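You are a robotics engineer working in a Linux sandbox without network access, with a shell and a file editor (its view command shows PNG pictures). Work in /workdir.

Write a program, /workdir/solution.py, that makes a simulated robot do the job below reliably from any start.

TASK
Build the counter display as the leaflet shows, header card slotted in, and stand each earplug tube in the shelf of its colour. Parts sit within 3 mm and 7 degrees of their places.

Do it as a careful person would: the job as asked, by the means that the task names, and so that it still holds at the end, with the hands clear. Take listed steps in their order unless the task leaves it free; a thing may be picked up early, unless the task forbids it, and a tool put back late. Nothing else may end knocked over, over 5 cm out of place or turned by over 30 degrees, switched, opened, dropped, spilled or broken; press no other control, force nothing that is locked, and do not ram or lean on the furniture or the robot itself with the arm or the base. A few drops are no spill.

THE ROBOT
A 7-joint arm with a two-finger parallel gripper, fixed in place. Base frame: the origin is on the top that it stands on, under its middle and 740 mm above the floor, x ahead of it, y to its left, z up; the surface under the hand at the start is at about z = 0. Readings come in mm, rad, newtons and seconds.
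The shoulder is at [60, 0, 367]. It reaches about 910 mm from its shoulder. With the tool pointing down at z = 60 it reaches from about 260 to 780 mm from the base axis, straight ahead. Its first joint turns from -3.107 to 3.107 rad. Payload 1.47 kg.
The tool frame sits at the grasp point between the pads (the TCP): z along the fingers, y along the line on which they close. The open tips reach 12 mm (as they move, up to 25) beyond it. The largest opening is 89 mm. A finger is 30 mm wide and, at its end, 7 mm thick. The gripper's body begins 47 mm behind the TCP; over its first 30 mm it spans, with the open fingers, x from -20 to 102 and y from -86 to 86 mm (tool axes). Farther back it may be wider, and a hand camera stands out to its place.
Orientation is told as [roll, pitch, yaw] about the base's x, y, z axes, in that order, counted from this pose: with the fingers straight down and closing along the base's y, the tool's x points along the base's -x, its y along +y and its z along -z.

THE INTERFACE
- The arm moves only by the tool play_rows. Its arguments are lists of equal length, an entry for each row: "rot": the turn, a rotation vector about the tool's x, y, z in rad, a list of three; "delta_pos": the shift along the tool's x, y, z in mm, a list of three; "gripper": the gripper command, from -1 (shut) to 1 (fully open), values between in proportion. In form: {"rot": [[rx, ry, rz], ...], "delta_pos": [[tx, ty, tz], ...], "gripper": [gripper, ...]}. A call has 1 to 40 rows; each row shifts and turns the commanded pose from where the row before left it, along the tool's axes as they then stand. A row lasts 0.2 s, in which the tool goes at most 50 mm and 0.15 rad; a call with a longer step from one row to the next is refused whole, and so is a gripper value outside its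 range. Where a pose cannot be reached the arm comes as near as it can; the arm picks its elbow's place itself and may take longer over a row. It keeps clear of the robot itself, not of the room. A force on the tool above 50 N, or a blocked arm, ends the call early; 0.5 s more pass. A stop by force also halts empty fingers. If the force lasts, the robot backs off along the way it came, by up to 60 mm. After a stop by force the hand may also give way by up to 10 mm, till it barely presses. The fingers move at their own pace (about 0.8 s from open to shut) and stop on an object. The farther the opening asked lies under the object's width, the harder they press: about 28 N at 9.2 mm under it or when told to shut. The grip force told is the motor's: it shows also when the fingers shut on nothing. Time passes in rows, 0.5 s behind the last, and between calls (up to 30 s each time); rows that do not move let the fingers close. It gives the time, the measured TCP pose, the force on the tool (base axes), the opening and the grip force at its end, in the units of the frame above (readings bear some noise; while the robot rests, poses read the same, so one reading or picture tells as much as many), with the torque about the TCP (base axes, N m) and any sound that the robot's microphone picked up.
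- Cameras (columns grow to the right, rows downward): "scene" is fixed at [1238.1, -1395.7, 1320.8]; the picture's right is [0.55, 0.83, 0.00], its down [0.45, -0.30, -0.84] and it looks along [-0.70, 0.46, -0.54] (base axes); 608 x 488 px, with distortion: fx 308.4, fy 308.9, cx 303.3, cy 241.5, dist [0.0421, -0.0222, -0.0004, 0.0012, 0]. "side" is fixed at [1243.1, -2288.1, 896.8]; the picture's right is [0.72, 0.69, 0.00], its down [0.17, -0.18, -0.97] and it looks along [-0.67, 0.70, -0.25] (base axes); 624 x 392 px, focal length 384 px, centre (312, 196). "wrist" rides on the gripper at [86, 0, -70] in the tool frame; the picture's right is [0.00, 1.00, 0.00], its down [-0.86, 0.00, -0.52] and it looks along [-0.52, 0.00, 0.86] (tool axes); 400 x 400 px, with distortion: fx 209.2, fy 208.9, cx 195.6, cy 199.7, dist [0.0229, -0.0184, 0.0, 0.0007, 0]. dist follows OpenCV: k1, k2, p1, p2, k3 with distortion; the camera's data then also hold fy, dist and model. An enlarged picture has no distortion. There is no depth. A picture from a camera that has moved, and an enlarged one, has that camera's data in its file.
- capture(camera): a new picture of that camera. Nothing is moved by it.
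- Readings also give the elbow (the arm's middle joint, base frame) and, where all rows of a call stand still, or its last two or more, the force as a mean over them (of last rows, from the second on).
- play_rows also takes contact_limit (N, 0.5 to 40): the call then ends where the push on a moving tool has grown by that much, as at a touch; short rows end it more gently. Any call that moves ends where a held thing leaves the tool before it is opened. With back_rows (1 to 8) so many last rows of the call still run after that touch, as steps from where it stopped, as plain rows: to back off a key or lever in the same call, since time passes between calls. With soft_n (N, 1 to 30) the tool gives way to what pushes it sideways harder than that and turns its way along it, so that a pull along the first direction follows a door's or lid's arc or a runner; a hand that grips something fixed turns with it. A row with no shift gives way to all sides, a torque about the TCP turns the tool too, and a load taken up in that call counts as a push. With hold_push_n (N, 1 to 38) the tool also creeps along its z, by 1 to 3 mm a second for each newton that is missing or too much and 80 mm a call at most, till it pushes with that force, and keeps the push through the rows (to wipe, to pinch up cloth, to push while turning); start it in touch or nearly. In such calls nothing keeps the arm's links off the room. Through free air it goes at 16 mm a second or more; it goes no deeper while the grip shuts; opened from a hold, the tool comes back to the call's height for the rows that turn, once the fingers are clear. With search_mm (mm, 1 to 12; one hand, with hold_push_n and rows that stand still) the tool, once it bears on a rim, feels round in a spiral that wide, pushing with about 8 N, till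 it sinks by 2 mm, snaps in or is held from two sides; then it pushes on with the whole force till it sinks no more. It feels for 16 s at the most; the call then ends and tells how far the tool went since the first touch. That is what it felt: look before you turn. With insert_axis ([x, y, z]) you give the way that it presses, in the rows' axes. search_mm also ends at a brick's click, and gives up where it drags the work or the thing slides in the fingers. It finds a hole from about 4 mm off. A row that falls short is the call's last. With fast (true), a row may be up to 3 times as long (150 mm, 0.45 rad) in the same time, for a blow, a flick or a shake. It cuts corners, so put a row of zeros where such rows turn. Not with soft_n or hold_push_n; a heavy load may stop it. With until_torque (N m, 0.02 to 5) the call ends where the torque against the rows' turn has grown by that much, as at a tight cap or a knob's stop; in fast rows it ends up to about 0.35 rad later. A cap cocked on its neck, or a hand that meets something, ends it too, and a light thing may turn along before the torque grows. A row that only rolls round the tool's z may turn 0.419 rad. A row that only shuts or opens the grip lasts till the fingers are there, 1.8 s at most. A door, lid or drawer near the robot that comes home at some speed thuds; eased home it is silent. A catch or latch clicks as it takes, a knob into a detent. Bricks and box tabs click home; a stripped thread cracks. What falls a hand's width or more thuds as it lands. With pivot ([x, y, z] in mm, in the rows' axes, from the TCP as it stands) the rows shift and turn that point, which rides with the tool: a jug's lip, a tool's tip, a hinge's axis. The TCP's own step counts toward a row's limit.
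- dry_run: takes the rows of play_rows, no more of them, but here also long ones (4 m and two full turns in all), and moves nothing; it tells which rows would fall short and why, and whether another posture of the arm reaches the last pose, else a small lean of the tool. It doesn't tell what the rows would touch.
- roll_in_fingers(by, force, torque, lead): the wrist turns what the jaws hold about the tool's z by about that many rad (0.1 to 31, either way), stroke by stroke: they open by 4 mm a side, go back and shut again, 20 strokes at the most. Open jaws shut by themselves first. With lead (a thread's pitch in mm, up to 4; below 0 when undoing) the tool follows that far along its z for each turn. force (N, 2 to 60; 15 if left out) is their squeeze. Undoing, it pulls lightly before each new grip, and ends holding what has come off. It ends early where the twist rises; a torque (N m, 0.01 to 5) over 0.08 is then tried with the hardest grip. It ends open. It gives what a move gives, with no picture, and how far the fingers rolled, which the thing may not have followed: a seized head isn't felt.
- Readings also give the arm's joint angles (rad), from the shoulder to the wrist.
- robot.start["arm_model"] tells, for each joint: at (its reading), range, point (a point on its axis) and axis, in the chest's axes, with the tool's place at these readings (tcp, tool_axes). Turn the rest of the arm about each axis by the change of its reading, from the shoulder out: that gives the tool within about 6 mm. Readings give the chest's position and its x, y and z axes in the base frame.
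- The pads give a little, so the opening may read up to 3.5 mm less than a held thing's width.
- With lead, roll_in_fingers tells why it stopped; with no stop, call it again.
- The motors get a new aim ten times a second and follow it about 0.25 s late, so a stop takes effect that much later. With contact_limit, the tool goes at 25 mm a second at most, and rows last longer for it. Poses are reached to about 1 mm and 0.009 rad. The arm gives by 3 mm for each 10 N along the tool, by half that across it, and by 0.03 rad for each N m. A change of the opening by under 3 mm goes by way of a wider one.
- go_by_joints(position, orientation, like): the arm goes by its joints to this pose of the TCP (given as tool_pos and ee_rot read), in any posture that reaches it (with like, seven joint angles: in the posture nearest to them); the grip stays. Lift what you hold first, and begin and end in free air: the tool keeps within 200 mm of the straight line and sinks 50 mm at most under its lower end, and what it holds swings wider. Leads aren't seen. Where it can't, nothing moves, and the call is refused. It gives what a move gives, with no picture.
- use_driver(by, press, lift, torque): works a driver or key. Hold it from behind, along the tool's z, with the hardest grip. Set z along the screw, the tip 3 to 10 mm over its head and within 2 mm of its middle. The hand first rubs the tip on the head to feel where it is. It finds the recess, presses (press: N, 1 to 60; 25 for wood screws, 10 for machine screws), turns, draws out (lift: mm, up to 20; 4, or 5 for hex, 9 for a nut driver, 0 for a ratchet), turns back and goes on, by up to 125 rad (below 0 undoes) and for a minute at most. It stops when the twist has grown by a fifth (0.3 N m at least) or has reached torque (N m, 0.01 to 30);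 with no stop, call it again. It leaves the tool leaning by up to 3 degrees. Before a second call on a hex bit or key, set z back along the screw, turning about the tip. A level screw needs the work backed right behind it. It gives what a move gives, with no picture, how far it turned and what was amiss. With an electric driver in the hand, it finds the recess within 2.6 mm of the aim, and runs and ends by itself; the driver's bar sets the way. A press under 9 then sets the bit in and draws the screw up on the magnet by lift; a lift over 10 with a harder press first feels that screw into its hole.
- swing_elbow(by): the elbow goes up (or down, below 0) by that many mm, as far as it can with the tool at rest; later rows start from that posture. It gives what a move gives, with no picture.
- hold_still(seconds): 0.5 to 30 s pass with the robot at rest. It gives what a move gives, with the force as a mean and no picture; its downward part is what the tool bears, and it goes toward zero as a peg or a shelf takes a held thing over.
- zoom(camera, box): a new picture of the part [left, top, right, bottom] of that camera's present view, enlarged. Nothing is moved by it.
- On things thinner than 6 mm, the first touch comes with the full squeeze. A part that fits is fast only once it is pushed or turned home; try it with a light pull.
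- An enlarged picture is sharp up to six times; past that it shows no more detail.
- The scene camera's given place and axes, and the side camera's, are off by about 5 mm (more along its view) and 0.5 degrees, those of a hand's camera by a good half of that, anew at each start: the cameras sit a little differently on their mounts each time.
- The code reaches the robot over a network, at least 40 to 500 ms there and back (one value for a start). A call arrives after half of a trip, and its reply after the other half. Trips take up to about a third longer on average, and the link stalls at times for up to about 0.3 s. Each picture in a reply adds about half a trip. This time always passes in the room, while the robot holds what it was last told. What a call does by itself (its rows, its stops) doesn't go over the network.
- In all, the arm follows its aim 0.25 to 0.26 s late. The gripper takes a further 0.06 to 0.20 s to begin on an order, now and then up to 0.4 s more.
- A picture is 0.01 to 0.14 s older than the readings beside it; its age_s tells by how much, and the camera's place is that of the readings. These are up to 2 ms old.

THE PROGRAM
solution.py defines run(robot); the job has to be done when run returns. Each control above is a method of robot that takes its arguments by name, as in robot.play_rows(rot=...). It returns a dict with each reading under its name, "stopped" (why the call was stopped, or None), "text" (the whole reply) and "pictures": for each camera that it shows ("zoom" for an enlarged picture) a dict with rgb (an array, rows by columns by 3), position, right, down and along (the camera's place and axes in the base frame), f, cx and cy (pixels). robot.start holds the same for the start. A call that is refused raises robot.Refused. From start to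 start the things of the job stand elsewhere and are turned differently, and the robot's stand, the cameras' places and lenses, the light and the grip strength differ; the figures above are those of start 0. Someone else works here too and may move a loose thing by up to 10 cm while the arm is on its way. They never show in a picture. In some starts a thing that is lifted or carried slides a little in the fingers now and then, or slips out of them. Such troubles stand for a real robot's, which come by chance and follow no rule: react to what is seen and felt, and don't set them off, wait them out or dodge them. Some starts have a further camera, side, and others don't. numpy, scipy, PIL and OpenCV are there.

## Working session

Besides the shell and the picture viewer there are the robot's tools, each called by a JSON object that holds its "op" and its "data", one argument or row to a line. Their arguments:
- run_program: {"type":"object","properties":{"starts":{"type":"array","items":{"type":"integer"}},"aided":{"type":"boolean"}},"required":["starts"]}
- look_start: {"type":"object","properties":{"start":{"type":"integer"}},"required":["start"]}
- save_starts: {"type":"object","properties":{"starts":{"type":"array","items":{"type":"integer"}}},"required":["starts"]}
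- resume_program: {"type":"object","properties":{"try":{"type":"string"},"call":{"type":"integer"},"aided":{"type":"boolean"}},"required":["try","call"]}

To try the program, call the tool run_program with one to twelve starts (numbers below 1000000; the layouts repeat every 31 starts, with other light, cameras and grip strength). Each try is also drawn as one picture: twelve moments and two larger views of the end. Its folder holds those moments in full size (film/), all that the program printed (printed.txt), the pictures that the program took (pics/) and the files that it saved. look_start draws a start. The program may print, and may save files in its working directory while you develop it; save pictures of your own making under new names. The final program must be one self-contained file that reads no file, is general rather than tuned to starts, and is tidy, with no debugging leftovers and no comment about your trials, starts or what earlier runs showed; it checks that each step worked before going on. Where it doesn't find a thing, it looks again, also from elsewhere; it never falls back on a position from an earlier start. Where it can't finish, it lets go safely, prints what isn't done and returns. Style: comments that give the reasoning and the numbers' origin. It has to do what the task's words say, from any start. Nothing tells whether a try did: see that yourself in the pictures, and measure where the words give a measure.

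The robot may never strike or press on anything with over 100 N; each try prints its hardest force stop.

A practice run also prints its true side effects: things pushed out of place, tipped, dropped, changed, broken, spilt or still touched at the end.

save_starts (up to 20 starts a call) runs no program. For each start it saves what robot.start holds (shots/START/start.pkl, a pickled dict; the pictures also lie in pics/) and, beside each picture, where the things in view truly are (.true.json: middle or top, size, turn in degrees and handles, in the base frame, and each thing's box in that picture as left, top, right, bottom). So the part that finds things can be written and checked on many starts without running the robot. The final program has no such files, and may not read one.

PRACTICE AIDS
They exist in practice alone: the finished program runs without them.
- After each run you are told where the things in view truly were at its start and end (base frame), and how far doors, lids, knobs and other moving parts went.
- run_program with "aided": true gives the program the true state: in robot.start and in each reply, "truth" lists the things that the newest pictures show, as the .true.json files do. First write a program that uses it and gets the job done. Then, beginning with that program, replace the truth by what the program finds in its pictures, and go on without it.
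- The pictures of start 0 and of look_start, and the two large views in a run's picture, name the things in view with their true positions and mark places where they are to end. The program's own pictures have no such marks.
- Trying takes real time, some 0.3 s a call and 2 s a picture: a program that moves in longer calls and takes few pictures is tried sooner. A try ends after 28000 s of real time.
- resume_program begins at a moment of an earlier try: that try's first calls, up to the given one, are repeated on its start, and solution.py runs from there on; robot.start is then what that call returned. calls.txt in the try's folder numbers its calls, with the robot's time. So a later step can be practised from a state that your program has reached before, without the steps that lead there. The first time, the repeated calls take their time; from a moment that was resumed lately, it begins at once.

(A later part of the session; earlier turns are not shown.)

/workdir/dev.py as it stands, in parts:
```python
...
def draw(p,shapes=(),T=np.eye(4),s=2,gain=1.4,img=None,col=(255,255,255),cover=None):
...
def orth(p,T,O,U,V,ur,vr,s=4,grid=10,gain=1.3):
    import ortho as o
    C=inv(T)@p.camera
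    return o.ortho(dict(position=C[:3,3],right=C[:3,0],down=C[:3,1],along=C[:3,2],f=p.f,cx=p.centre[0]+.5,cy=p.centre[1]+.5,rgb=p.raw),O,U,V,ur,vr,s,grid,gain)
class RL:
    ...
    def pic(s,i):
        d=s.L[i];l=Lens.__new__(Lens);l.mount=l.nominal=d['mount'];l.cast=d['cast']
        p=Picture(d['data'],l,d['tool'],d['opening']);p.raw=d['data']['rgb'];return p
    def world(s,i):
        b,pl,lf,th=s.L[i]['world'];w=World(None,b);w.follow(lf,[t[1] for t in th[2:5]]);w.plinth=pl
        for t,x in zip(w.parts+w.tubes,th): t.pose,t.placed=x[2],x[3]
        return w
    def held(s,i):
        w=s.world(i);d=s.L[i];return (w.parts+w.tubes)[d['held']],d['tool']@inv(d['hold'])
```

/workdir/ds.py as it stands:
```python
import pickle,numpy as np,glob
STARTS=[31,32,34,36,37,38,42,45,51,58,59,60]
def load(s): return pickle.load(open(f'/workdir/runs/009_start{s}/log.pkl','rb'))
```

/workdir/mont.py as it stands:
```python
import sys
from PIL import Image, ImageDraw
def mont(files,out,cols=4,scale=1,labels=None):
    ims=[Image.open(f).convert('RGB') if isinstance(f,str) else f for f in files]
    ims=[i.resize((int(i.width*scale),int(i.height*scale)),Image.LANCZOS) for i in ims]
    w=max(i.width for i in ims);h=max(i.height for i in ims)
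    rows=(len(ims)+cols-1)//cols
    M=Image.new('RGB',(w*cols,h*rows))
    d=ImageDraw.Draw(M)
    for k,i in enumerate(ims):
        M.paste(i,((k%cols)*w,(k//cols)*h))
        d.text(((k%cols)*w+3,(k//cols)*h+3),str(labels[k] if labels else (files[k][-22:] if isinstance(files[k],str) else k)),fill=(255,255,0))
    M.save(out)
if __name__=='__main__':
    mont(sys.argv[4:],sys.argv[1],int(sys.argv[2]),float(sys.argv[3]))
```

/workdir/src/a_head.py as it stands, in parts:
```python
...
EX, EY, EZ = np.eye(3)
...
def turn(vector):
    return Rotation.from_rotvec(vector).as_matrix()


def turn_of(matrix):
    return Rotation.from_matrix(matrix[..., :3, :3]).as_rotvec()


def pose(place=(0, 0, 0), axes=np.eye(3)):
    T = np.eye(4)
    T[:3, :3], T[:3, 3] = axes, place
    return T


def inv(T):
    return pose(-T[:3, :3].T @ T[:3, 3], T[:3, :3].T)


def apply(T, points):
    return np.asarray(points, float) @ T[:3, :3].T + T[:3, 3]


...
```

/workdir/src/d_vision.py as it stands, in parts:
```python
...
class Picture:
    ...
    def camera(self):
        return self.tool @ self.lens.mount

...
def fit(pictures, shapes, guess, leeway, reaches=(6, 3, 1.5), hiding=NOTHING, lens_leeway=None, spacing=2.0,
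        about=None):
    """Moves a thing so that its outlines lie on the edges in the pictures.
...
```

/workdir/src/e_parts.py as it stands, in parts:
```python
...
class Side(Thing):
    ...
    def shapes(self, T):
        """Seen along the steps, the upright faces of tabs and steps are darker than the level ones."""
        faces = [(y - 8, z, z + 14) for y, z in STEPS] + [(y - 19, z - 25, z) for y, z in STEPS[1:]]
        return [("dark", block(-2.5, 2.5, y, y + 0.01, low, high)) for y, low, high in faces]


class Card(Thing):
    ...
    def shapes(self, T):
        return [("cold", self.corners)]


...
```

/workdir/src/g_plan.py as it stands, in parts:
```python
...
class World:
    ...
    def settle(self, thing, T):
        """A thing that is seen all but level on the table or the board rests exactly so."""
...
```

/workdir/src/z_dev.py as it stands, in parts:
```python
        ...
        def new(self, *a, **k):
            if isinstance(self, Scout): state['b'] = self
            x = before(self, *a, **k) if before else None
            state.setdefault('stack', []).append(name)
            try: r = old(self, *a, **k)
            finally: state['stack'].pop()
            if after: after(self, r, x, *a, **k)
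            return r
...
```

View /workdir/v/a.png

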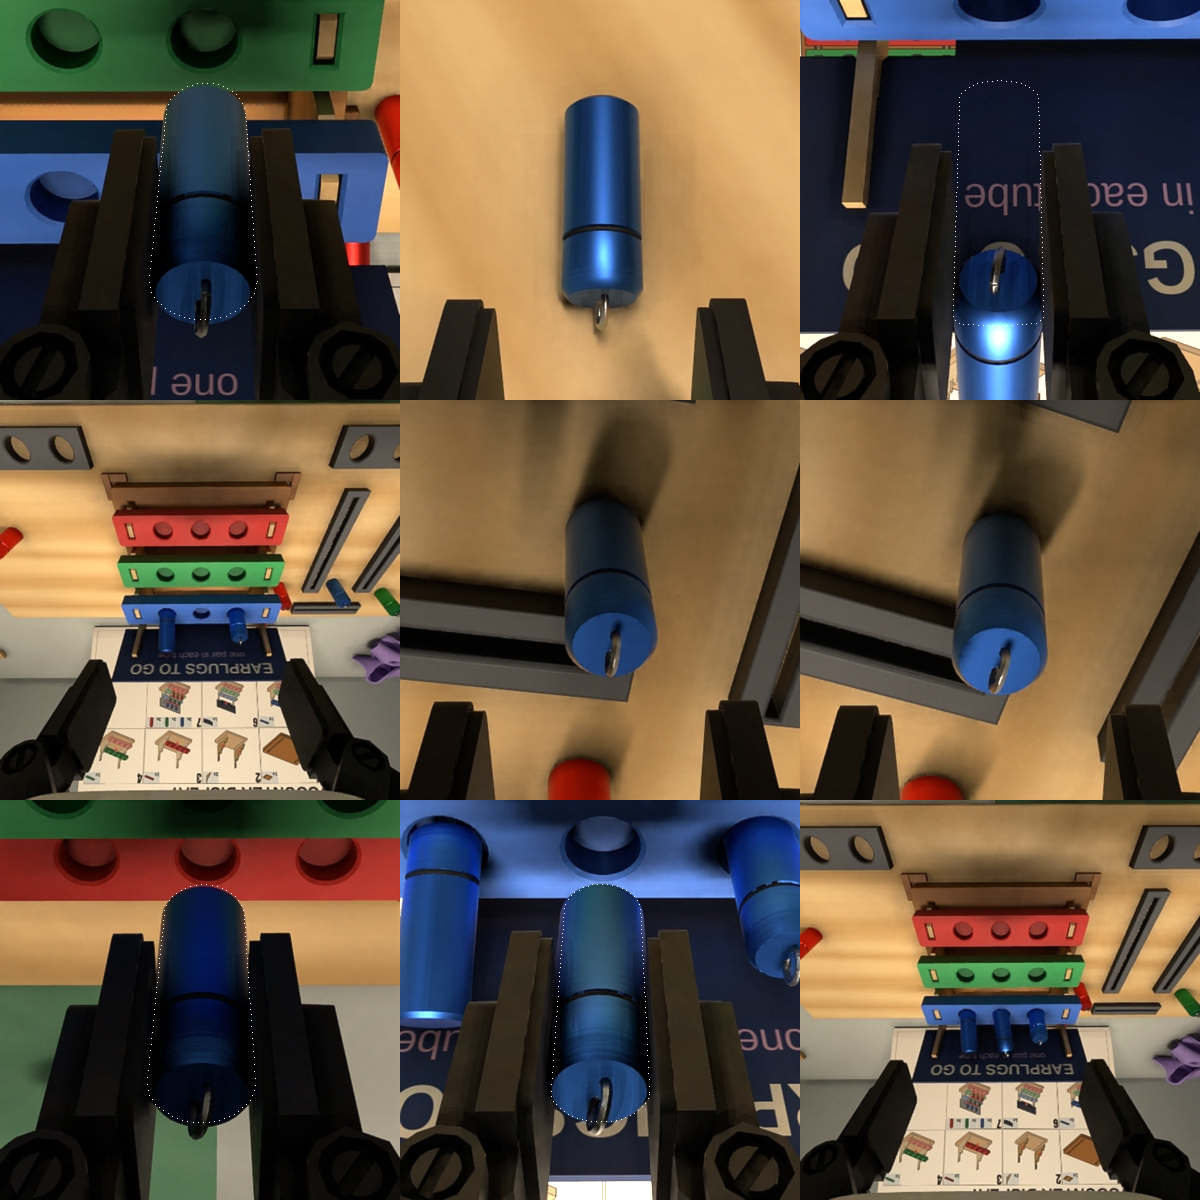

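```bash
cd /workdir; for s in 104 112 117 120 121; do echo "== $s"; grep -v "REFUSED\|LOCATE" runs/013_start$s/log.txt | grep -B7 -m1 "slipped" | cut -c1-190; done; echo; grep -v "REFUSED\|LOCATE" runs/013_start112/log.txt | sed -n 3,32p | cut -c1-170
```

```text
== 104
   416   again #48 54/59 [-0.8  0.6  0.5] [err [-0.5 -0.5  1.4] tilt 68/68]
   422   picked 17.9
   422 PUT blue tube spot [255.  77.  20.] tilt90v yaw-146 tool [256.6  74.1  42.7] tilt21v yaw120
   429   inhand #49 67/98 38 used [0. 0. 0.] 0.0 [err [-0.1  0.7  1.2] tilt 90/90]
   452   cap -8.6 [255.7  77.8  20.7] tilt89 yaw-150 [err [ 0.  -0.2  0.6] tilt 91/90]
   452 PICK blue tube [255.7  77.8  20.7] tilt89v yaw-150 tool [267.   58.1  40.4] tilt56v yaw120 cost 3.2 open 31.0 
   462   again #54 53/62 [-0.7  0.   0.3] [err [ 0.  -0.9  0.9] tilt 90/90]
   468 !!!! Trying again: it slipped out of the fingers.
== 112
   271   home False 24.0 [-1.8  0.3 14.6]
   274 !!!! Trying again: the side did not go into its place.
   274 PUT side final [-75.1  -0.   16.1] tilt0 yaw-0 tool [-75.1  17.1  96.9] tilt0v yaw-90
   277   inhand #23 21/80 38 used [0. 0. 0.] 0.0 [err [ 0.4  0.3 15.2] tilt 0/0]
   281     push  z -0.1 F [-2.7, -0.2, 12.5]
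   284     pushsearch  z 0.1 F [0.2, 1.1, 6.9]
   302   home False 14.7 [ 2.6  2.4 14.7]
   303 !!!! Trying again: it slipped out of the fingers.
== 117
    75 PICK side [-170.    0.   11.] tilt0 yaw0 tool [-170.   17.   92.] tilt0v yaw-90 cost 0.0 open 18.0 
   101   picked 4.7
   101 PUT side final [75.1  0.4 16.1] tilt0 yaw0 tool [75.1 17.3 97.4] tilt0v yaw-90
   103     go_by_joints {} the held thing left the tool; the commanded pose is now the measured one  op 0.0 F [-1.5, -0.6, 0.5]
   104 !!!! Trying again: it slipped out of the fingers.
== 120
   224   home True -1.1 [ 0.6  0.7 -1.1]
   232   sits #30 red shelf True [  0.3 -47.   47.6] tilt0 yaw0 [err [ 0.3 -1.1  0.6] tilt 0/0] plinth [ 0.2 -0.4  0.1]
   232 PICK green shelf [224.6 100.   18.5] tilt0 yaw0 tool [220.9 100.   40.4] tilt9v yaw0 cost 0.1 open 47.0 
   246   again #31 270/300 [0.6 0.2 0. ] [err [ 0.3 -0.1 -0.5] tilt 0/0]
   254   picked 34.1
   254 PUT green shelf final [ 0.2 -8.4 72.6] tilt0 yaw-0 tool [-2.9 -8.4 94.4] tilt9v yaw-0
   255     go_by_joints {} the held thing left the tool; the commanded pose is now the measured one  op 0.0 F [0.6, -0.4, 0.5]
   256 !!!! Trying again: it slipped out of the fingers.
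== 121
   156   inhand #19 55/98 38 used [0. 0. 0.] 0.0 [err [0.1 0.5 0.2] tilt 0/0]
   160   home True -0.1 [-0.3  0.1 -0.1]
   169   sits #20 side True [-75.4  -0.9  16.1] tilt0 yaw0 [err [ 0.6 -0.1  0. ] tilt 0/0] plinth [-0.4 -0.9  0.1]
   169 PICK red shelf [225.1  30.5  18.6] tilt0 yaw0 tool [225.1  30.5  38.5] tilt0v yaw0 cost 0.0 open 47.0 
   182   again #21 279/291 [ 0.3 -0.2  0. ] [err [ 0.2  0.1 -0.5] tilt 0/0]
   189   picked 34.0
   189 PUT red shelf final [ -0.4 -46.9  47.6] tilt0 yaw0 tool [ -0.1 -46.9  66.6] tilt0v yaw0
   191 !!!! Trying again: it slipped out of the fingers.

   110 PUT side final [75.   0.2 16.1] tilt0 yaw-0 tool [75.  17.7 97.3] tilt0v yaw-90
   126   inhand #15 37/79 38 used [0. 0. 0.] 0.0 [err [-0.3 -0.5  0. ] tilt 0/0]
   130   home True 0.1 [-0.1 -0.1  0.1]
   140   sits #16 side True [74.9 -0.1 16.1] tilt0 yaw-0 [err [-0.4  0.   0.1] tilt 0/0] plinth [-0.1 -0.   0.1]
   140 PICK side [-250.    0.   11.] tilt0 yaw-0 tool [-250.   17.   92.] tilt0v yaw-90 cost 0.6 open 18.0 
   163   picked 4.6
   163 PUT side final [-75.1  -0.   16.1] tilt0 yaw-0 tool [-75.1  17.1  96.9] tilt0v yaw-90
   179   inhand #17 28/82 38 used [0. 0. 0.] 0.0 [err [-0.4  0.3 19.4] tilt 0/0]
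   183     push  z -0.3 F [-3.7, 0.1, 12.6]
   186     pushsearch  z -1.9 F [1.7, 0.8, 5.1]
   203   home False 19.4 [ 0.3 -0.2 17.2]
   206 !!!! Trying again: the side did not go into its place.
   206 PUT side final [-75.1  -0.   16.1] tilt0 yaw-0 tool [-75.1  17.1  96.9] tilt0v yaw-90
   209   inhand #19 20/82 38 used [0. 0. 0.] 0.0 [err [-0.2 -0.3 18.5] tilt 0/2]
   213     push  z -8.1 F [-4.0, -0.3, 12.5]
   216     push  z 0.0 F [-3.1, 0.2, 11.4]
   220     pushsearch  z -1.2 F [-3.2, 2.7, 9.0]
   237   home False 25.3 [ 2.3  2.4 15.9]
   240 !!!! Trying again: the side did not go into its place.
   240 PUT side final [-75.1  -0.   16.1] tilt0 yaw-0 tool [-75.1  17.1  96.9] tilt0v yaw-90
   243   inhand #21 28/81 38 used [0. 0. 0.] 0.0 [err [ 0.   0.8 16.3] tilt 0/0]
   247     push  z -8.6 F [-2.9, 0.5, 9.7]
   250     push  z -0.1 F [-3.1, -0.4, 11.9]
   254     pushsearch  z -0.7 F [-4.3, -1.4, 11.2]
   271   home False 24.0 [-1.8  0.3 14.6]
   274 !!!! Trying again: the side did not go into its place.
   274 PUT side final [-75.1  -0.   16.1] tilt0 yaw-0 tool [-75.1  17.1  96.9] tilt0v yaw-90
   277   inhand #23 21/80 38 used [0. 0. 0.] 0.0 [err [ 0.4  0.3 15.2] tilt 0/0]
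   281     push  z -0.1 F [-2.7, -0.2, 12.5]
   284     pushsearch  z 0.1 F [0.2, 1.1, 6.9]
```

```bash
cd /workdir; for f in runs/013_*/log.txt; do grep -H "inhand" $f | sed 's/runs.013_start//; s/.log.txt//' ; done | python3 -c "
import sys,re
import numpy as np
for l in sys.stdin:
    m=re.search(r'used \[(.*?)\] (\S+) \[err \[(.*?)\] tilt (\S+)/(\S+)\]',l)
    if not m: print('??',l.strip()[:150]); continue
    u=np.array(m[1].split(),float);e=np.array(m[3].split(),float)
    tt=0 if m[5]=='None' else float(m[5])
    if np.abs(u).max()>0 or np.abs(e).max()>1.3 or abs(float(m[4])-tt)>2.5: print(re.sub(' +',' ',l.strip()))
"
```

```text
100: 289 inhand #28 341/477 38 used [-0.5 -0.4 -0.5] 0.2 [err [-0.9 -0.6 -0.1] tilt 0/1]
100: 1216 inhand #177 91/107 2 used [0. 0. 0.] 0.0 [err [ 2. -2.6 0.6] tilt 0/1]
100: 1271 inhand #182 108/129 38 used [0. 0. 0.] 0.0 [err [-0.2 -2.3 1.1] tilt 0/1]
100: 1361 inhand #188 81/93 2 used [0. 0. 0.] 0.0 [err [-0.1 1.9 0.9] tilt 90/88]
104: 274 inhand #29 184/551 38 used [ 0. -0.4 -4.5] 5.5 [err [-0.6 0.2 0.4] tilt 6/16]
104: 284 inhand #30 379/502 38 used [0. 0. 0.] 0.0 [err [-0. 0.2 0.7] tilt 0/15]
104: 298 inhand #32 301/443 38 used [-0.5 0.3 3.2] 0.2 [err [0.3 0.1 0.4] tilt 0/0]
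104: 539 inhand #66 52/101 38 used [-6.3 -0.4 7.3] 8.0 [err [ 0. -6.8 -6.1] tilt 8/0]
104: 545 inhand #67 32/99 38 used [ 5. 0.1 -4.5] 2.7 [err [ 0.5 1.4 -0.8] tilt 3/8]
104: 547 inhand #68 39/96 38 used [0. 0. 0.] 0.0 [err [ 0.7 2. -1.3] tilt 0/5]
104: 590 inhand #71 35/102 38 used [0.1 0.2 1.6] 0.5 [err [ 0.4 -0.4 0.7] tilt 1/2]
104: 628 inhand #74 53/90 38 used [-2.2 0.4 1.3] 2.2 [err [ 0. 1.7 -1. ] tilt 2/0]
104: 630 inhand #75 72/92 38 used [0. 0. 0.] 0.0 [err [-0.5 2.1 -0.9] tilt 0/2]
104: 670 inhand #78 13/75 38 used [11.6 0.7 -3.6] 22.7 [err [ 0.2 0.5 13. ] tilt 23/1]
104: 682 inhand #79 40/68 38 used [0. 0. 0.] 0.0 [err [ 4.5 -3.1 12.2] tilt 0/23]
107: 102 inhand #17 45/111 38 used [0. 0. 0.] 0.0 [err [-0.2 -0.3 4.2] tilt 0/1]
107: 423 inhand #42 28/102 38 used [0. 0. 0.] 0.0 [err [ 0.4 -15.7 -22.6] tilt 0/122]
107: 515 inhand #56 52/112 38 used [-6.6 -0.1 5.6] 9.1 [err [ 0. -6.8 -6.4] tilt 9/0]
107: 522 inhand #57 43/117 38 used [0. 0. 0.] 0.0 [err [-0.3 8.4 -5.2] tilt 0/9]
107: 676 inhand #69 41/86 38 used [ 2.8 0.5 -3.2] 3.4 [err [-0.4 -3.2 3.2] tilt 3/0]
107: 683 inhand #70 55/81 38 used [0. 0. 0.] 0.0 [err [0.2 3.1 3.3] tilt 0/3]
107: 808 inhand #81 26/100 38 used [-4.4 0.2 8.6] 33.7 [err [-0.2 -5.8 0.6] tilt 34/28]
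107: 812 inhand #82 104/107 2 used [0. 0. 0.] 0.0 [err [ 0.2 -5.1 3.2] tilt 0/6]
112: 179 inhand #17 28/82 38 used [0. 0. 0.] 0.0 [err [-0.4 0.3 19.4] tilt 0/0]
112: 209 inhand #19 20/82 38 used [0. 0. 0.] 0.0 [err [-0.2 -0.3 18.5] tilt 0/2]
112: 243 inhand #21 28/81 38 used [0. 0. 0.] 0.0 [err [ 0. 0.8 16.3] tilt 0/0]
112: 277 inhand #23 21/80 38 used [0. 0. 0.] 0.0 [err [ 0.4 0.3 15.2] tilt 0/0]
120: 106 inhand #19 59/105 38 used [ 1. 0.2 -2.4] 3.1 [err [-1.8 -0.3 0.7] tilt 3/1]
120: 109 inhand #20 101/130 38 used [0. 0. 0.] 0.0 [err [-1.5 -1.1 1. ] tilt 0/4]
120: 692 inhand #78 36/72 38 used [ 2.5 -0.2 -6.2] 8.0 [err [-0.3 -0.5 6. ] tilt 8/0]
120: 694 inhand #79 43/67 38 used [0. 0. 0.] 0.0 [err [ 0.2 -1.8 5.9] tilt 0/8]
120: 737 inhand #82 61/114 38 used [-0.9 0.1 0.1] 0.5 [err [ 0. -0.2 0.1] tilt 1/0]
122: 429 inhand #38 47/106 38 used [-1.2 0. 0.5] 2.8 [err [-0.3 -0.4 -0.5] tilt 93/90]
94: 305 inhand #26 95/152 40 used [-0.4 -1.5 0.6] 1.2 [err [-0.6 -0.6 -0.6] tilt 1/0]
94: 379 inhand #33 210/431 38 used [-0.1 -0. 4.6] 0.1 [err [0.4 0. 0.4] tilt 0/0]
96: 225 inhand #22 79/400 40 used [0.7 2. 2.7] 7.7 [err [-0.5 0.2 0. ] tilt 6/4]
96: 229 inhand #23 393/420 2 used [0. 0. 0.] 0.0 [err [-1. -0.2 -0.6] tilt 0/3]
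96: 337 inhand #31 285/472 38 used [-0.2 -0.3 -0. ] 0.2 [err [-0.4 0.3 0.1] tilt 0/0]
96: 765 inhand #60 53/107 38 used [ 0.5 -0.1 -0.1] 0.9 [err [ 0.2 -0.9 1. ] tilt 1/1]
98: 453 inhand #45 51/113 38 used [-7. -0.1 5.8] 9.7 [err [ 0. -7.2 -6.1] tilt 10/0]
98: 459 inhand #46 58/120 38 used [0. 0. 0.] 0.0 [err [-2.1 8.2 -4.2] tilt 0/10]
98: 870 inhand #130 50/112 38 used [-7. -0.2 5.8] 9.9 [err [-0.1 -7.7 -5.5] tilt 10/0]
98: 876 inhand #131 51/120 38 used [0. 0. 0.] 0.0 [err [-2. 7.7 -4.8] tilt 0/10]
```

```bash
cd /workdir; cat >> dev.py <<'E'
def sheet(ims,cols=3,size=400):
    W=Image.new('RGB',(cols*size,size*((len(ims)+cols-1)//cols)))
    for k,im in enumerate(ims): W.paste(im.resize((size,size)),(k%cols*size,k//cols*size))
    W.save('/workdir/v/a.png')
E
export PYTHONPATH=/workdir; cat > /tmp/a.py <<'E'
from dev import *
ims=[]
for run,ii in (('013_start112',(15,17,23)),('013_start107',(15,17)),('013_start122',None)):
  R=RL(run)
  if ii is None: ii=[i for i,d in enumerate(R.L) if d['held']==5][:1]
  for i in ii:
    p=R.pic(i); d=R.L[i]
    sh=[];T=np.eye(4)
    if d['held'] is not None and d['held'] is not False:
        th,T=R.held(i); sh=th.shapes(T)
    ims.append(draw(p,sh,T,s=1,gain=1.5))
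    print(i,d['tag'],round(p.f))
sheet(ims)
E
python3 /tmp/a.py
```

```text
Traceback (most recent call last):
  File "/tmp/a.py", line 1, in <module>
    from dev import *
  File "/workdir/dev.py", line 5, in <module>
    for _f in sorted(glob.glob('/workdir/src/[a-s]_*.py')): exec(compile(open(_f).read(),_f,'exec'))
                                                            ~~~~^^^^^^^^^^^^^^^^^^^^^^^^^^^^^^^^^^^^
  File "/workdir/src/a_head.py", line 6, in <module>
    import cv2
ModuleNotFoundError: No module named 'cv2'
```

View /workdir/v/a.png

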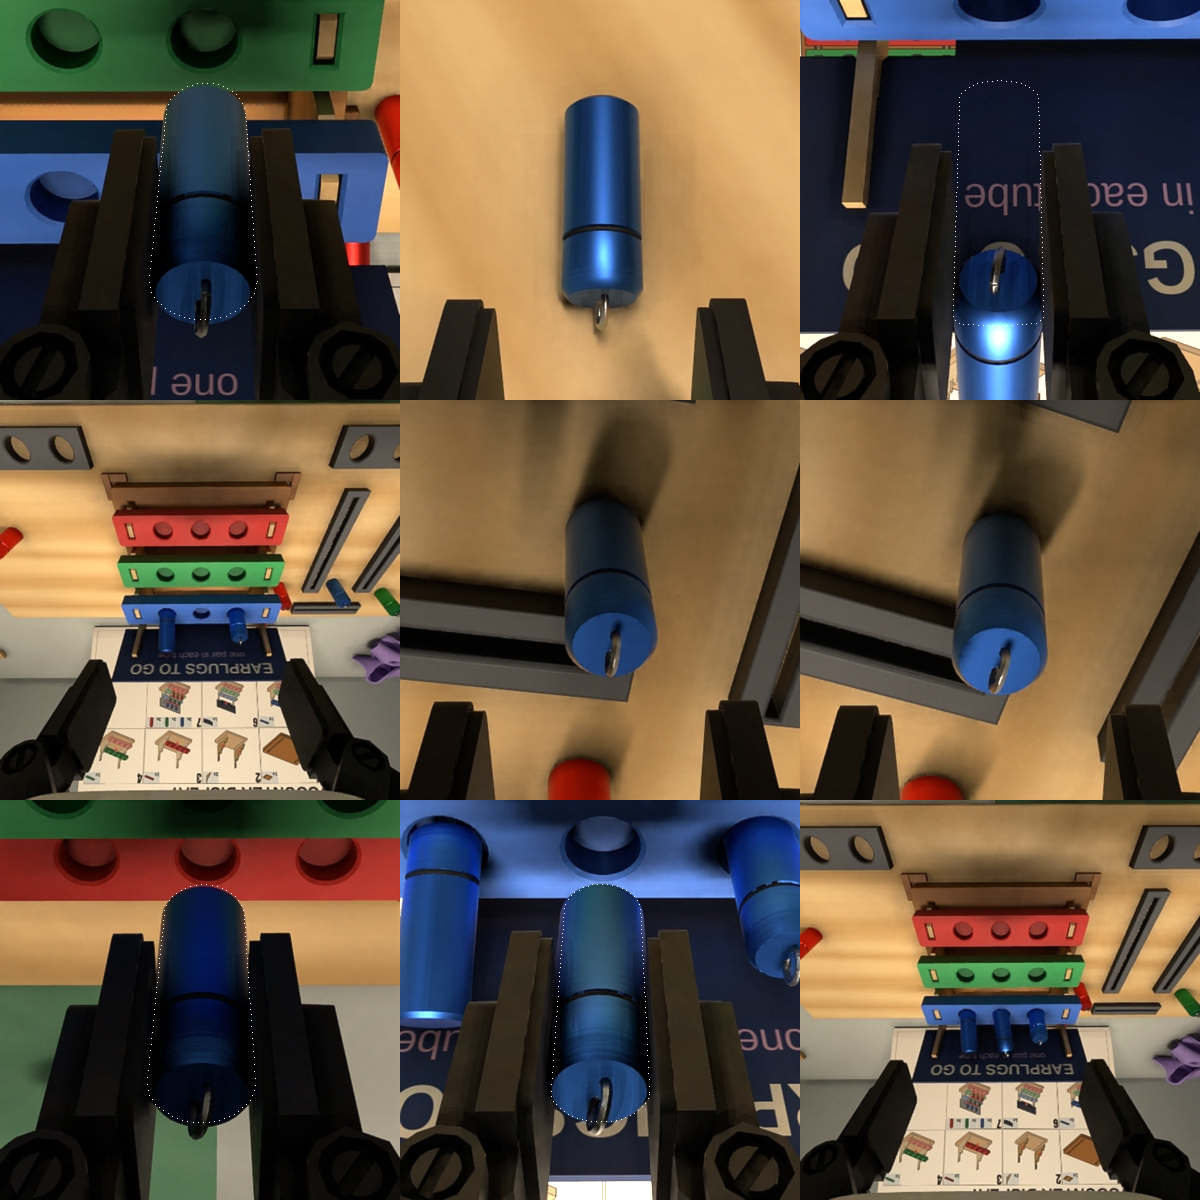

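```bash
cd /workdir; cp /tmp/a.py t.py; python3 t.py
```

```text
15 look_in_hand 273
17 look_in_hand 272
23 look_in_hand 272
15 get_bearings/locate/find_cap 755
17 look_in_hand 302
29 look_in_hand 224
```

View /workdir/v/a.png

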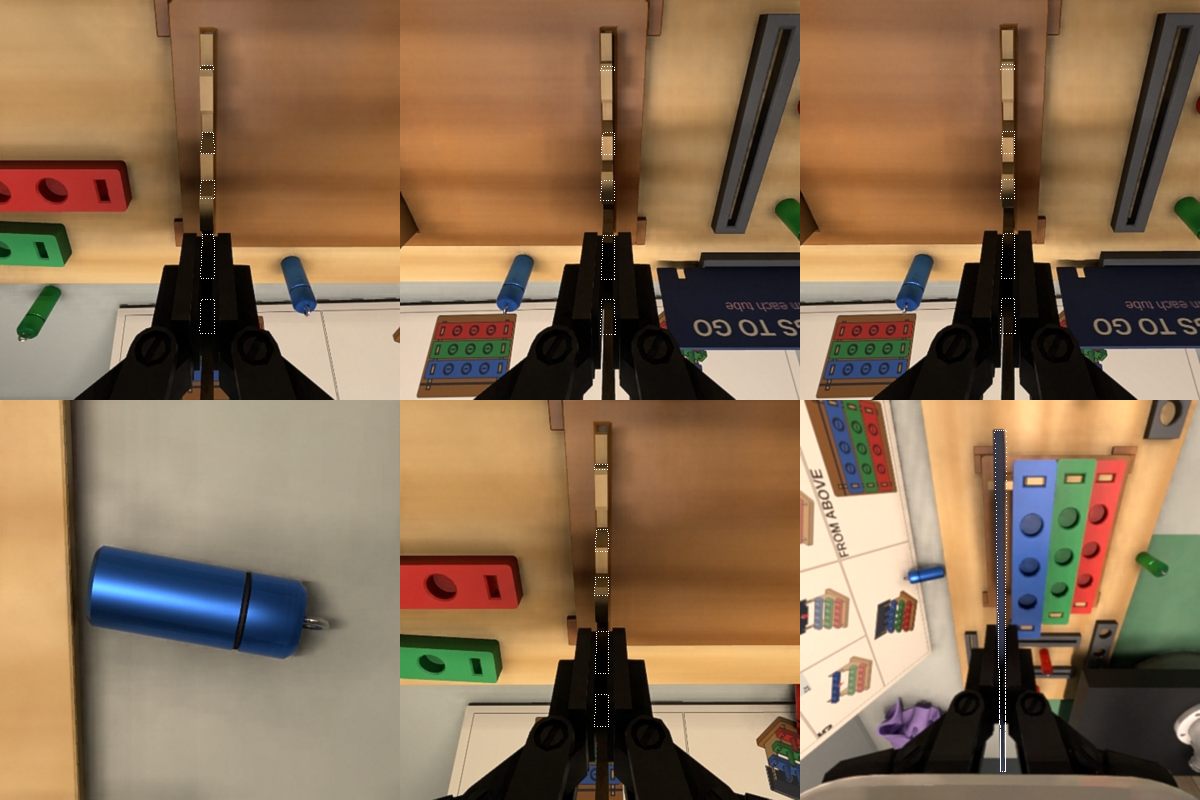

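```bash
cd /workdir; cat > t.py <<'E'
from dev import *
ims=[]
for run,t0,kind in (('013_start117',104,'side'),('013_start121',191,'shelf'),('013_start120',256,'shelf'),('013_start104',468,'tube')):
  R=RL(run)
  ii=[i for i,d in enumerate(R.L) if d['t']>t0][:8]
  w=R.world(ii[0])
  tr={}
  for i in ii:
    for t in R.L[i]['truth'] or []:
      if kind in t['name']: tr[tuple(np.round(apply(inv(w.board),t['centre'])))]=(t.get('tilt'),round(t['yaw']-np.degrees(turn_of(w.board)[2])))
  print(run,tr)
  if kind!='tube':
    for i in (ii[2],ii[3],ii[5]): ims.append(draw(R.pic(i),s=1,gain=1.2))
sheet(ims)
E
python3 t.py | sed 's/np.float64//g'
```

```text
013_start117 {((-250.0), (-0.0), (76.0)): (0, 0), ((-107.0), (6.0), (29.0)): (85, 2)}
013_start121 {((227.0), (8.0), (19.0)): (180, 0), ((319.0), (110.0), (19.0)): (0, 183), ((225.0), (-40.0), (19.0)): (0, 0)}
013_start120 {((0.0), (-46.0), (47.0)): (0, 0), ((230.0), (105.0), (19.0)): (0, 0), ((225.0), (-40.0), (19.0)): (0, 0)}
013_start104 {((365.0), (21.0), (27.0)): (0, 52), ((356.0), (-191.0), (27.0)): (0, -3), ((370.0), (-47.0), (9.0)): (90, 96), ((334.0), (-178.0), (9.0)): (90, 180), ((263.0), (67.0), (20.0)): (90, 213), ((274.0), (-138.0), (38.0)): (0, -2), ((-225.0), (33.0), (38.0)): (0, -10), ((-317.0), (21.0), (38.0)): (0, 105), ((-313.0), (-29.0), (38.0)): (0, -51)}
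```

View /workdir/v/a.png

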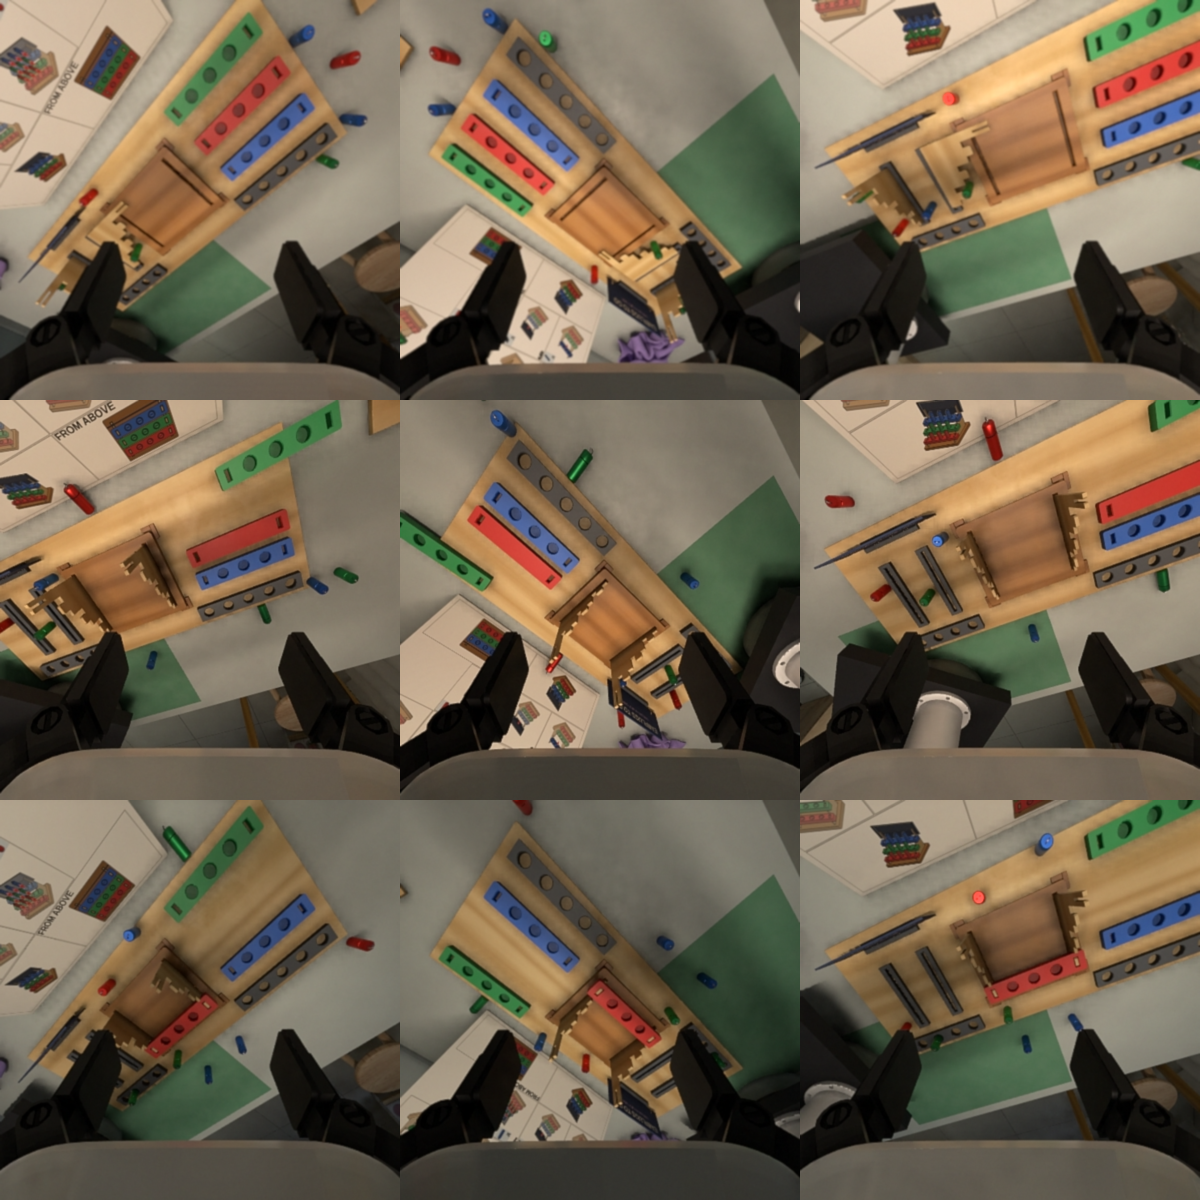

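```bash
cd /workdir
cat > t.py <<'E'
from dev import *
R=RL('013_start107');p=R.pic(15);w=R.world(16)
print(R.L[15]['tag'])
c=[t for t in w.tubes if t.pose is not None and t.colour=='blue' and abs(t.pose[2,2])<.2][0]
T=c.pose
T=fit([p],c.shapes(T),T,(3,3,3,.1,.1,.1),(3,2,1)).pose; T=w.settle(c,T)
eye=apply(inv(T),p.camera[:3,3]);print(eye,T[2,3])
a=np.arctan2(eye[1],eye[0]);T=T@pose(axes=turn(EZ*a))
im=orth(p,T,np.zeros(3),EZ,EY,(-27,35),(-13,13),s=16,grid=2)
im=im if isinstance(im,Image.Image) else Image.fromarray(im)
R2=RL('013_start117');ii=[i for i,d in enumerate(R2.L) if d['t']>104][:8]
R3=RL('013_start122')
W=Image.new('RGB',(1200,830));W.paste(im,(0,0))
p2=R2.pic(ii[5]);W.paste(Image.fromarray(p2.raw[70:230,0:160]).resize((400,400),Image.BICUBIC),(0,430))
p2=R2.pic(ii[6]);W.paste(Image.fromarray(p2.raw[30:270,80:320]).resize((400,400),Image.BICUBIC),(400,430))
i=[i for i,d in enumerate(R3.L) if d['tag']=='inspect'][5];W.paste(draw(R3.pic(i),s=1,gain=1.1),(800,430))
W.save('v/a.png')
E
python3 t.py
```

```text
get_bearings/locate/find_cap
[ -20.24 -170.91   -9.83] 10.668879287887439
```

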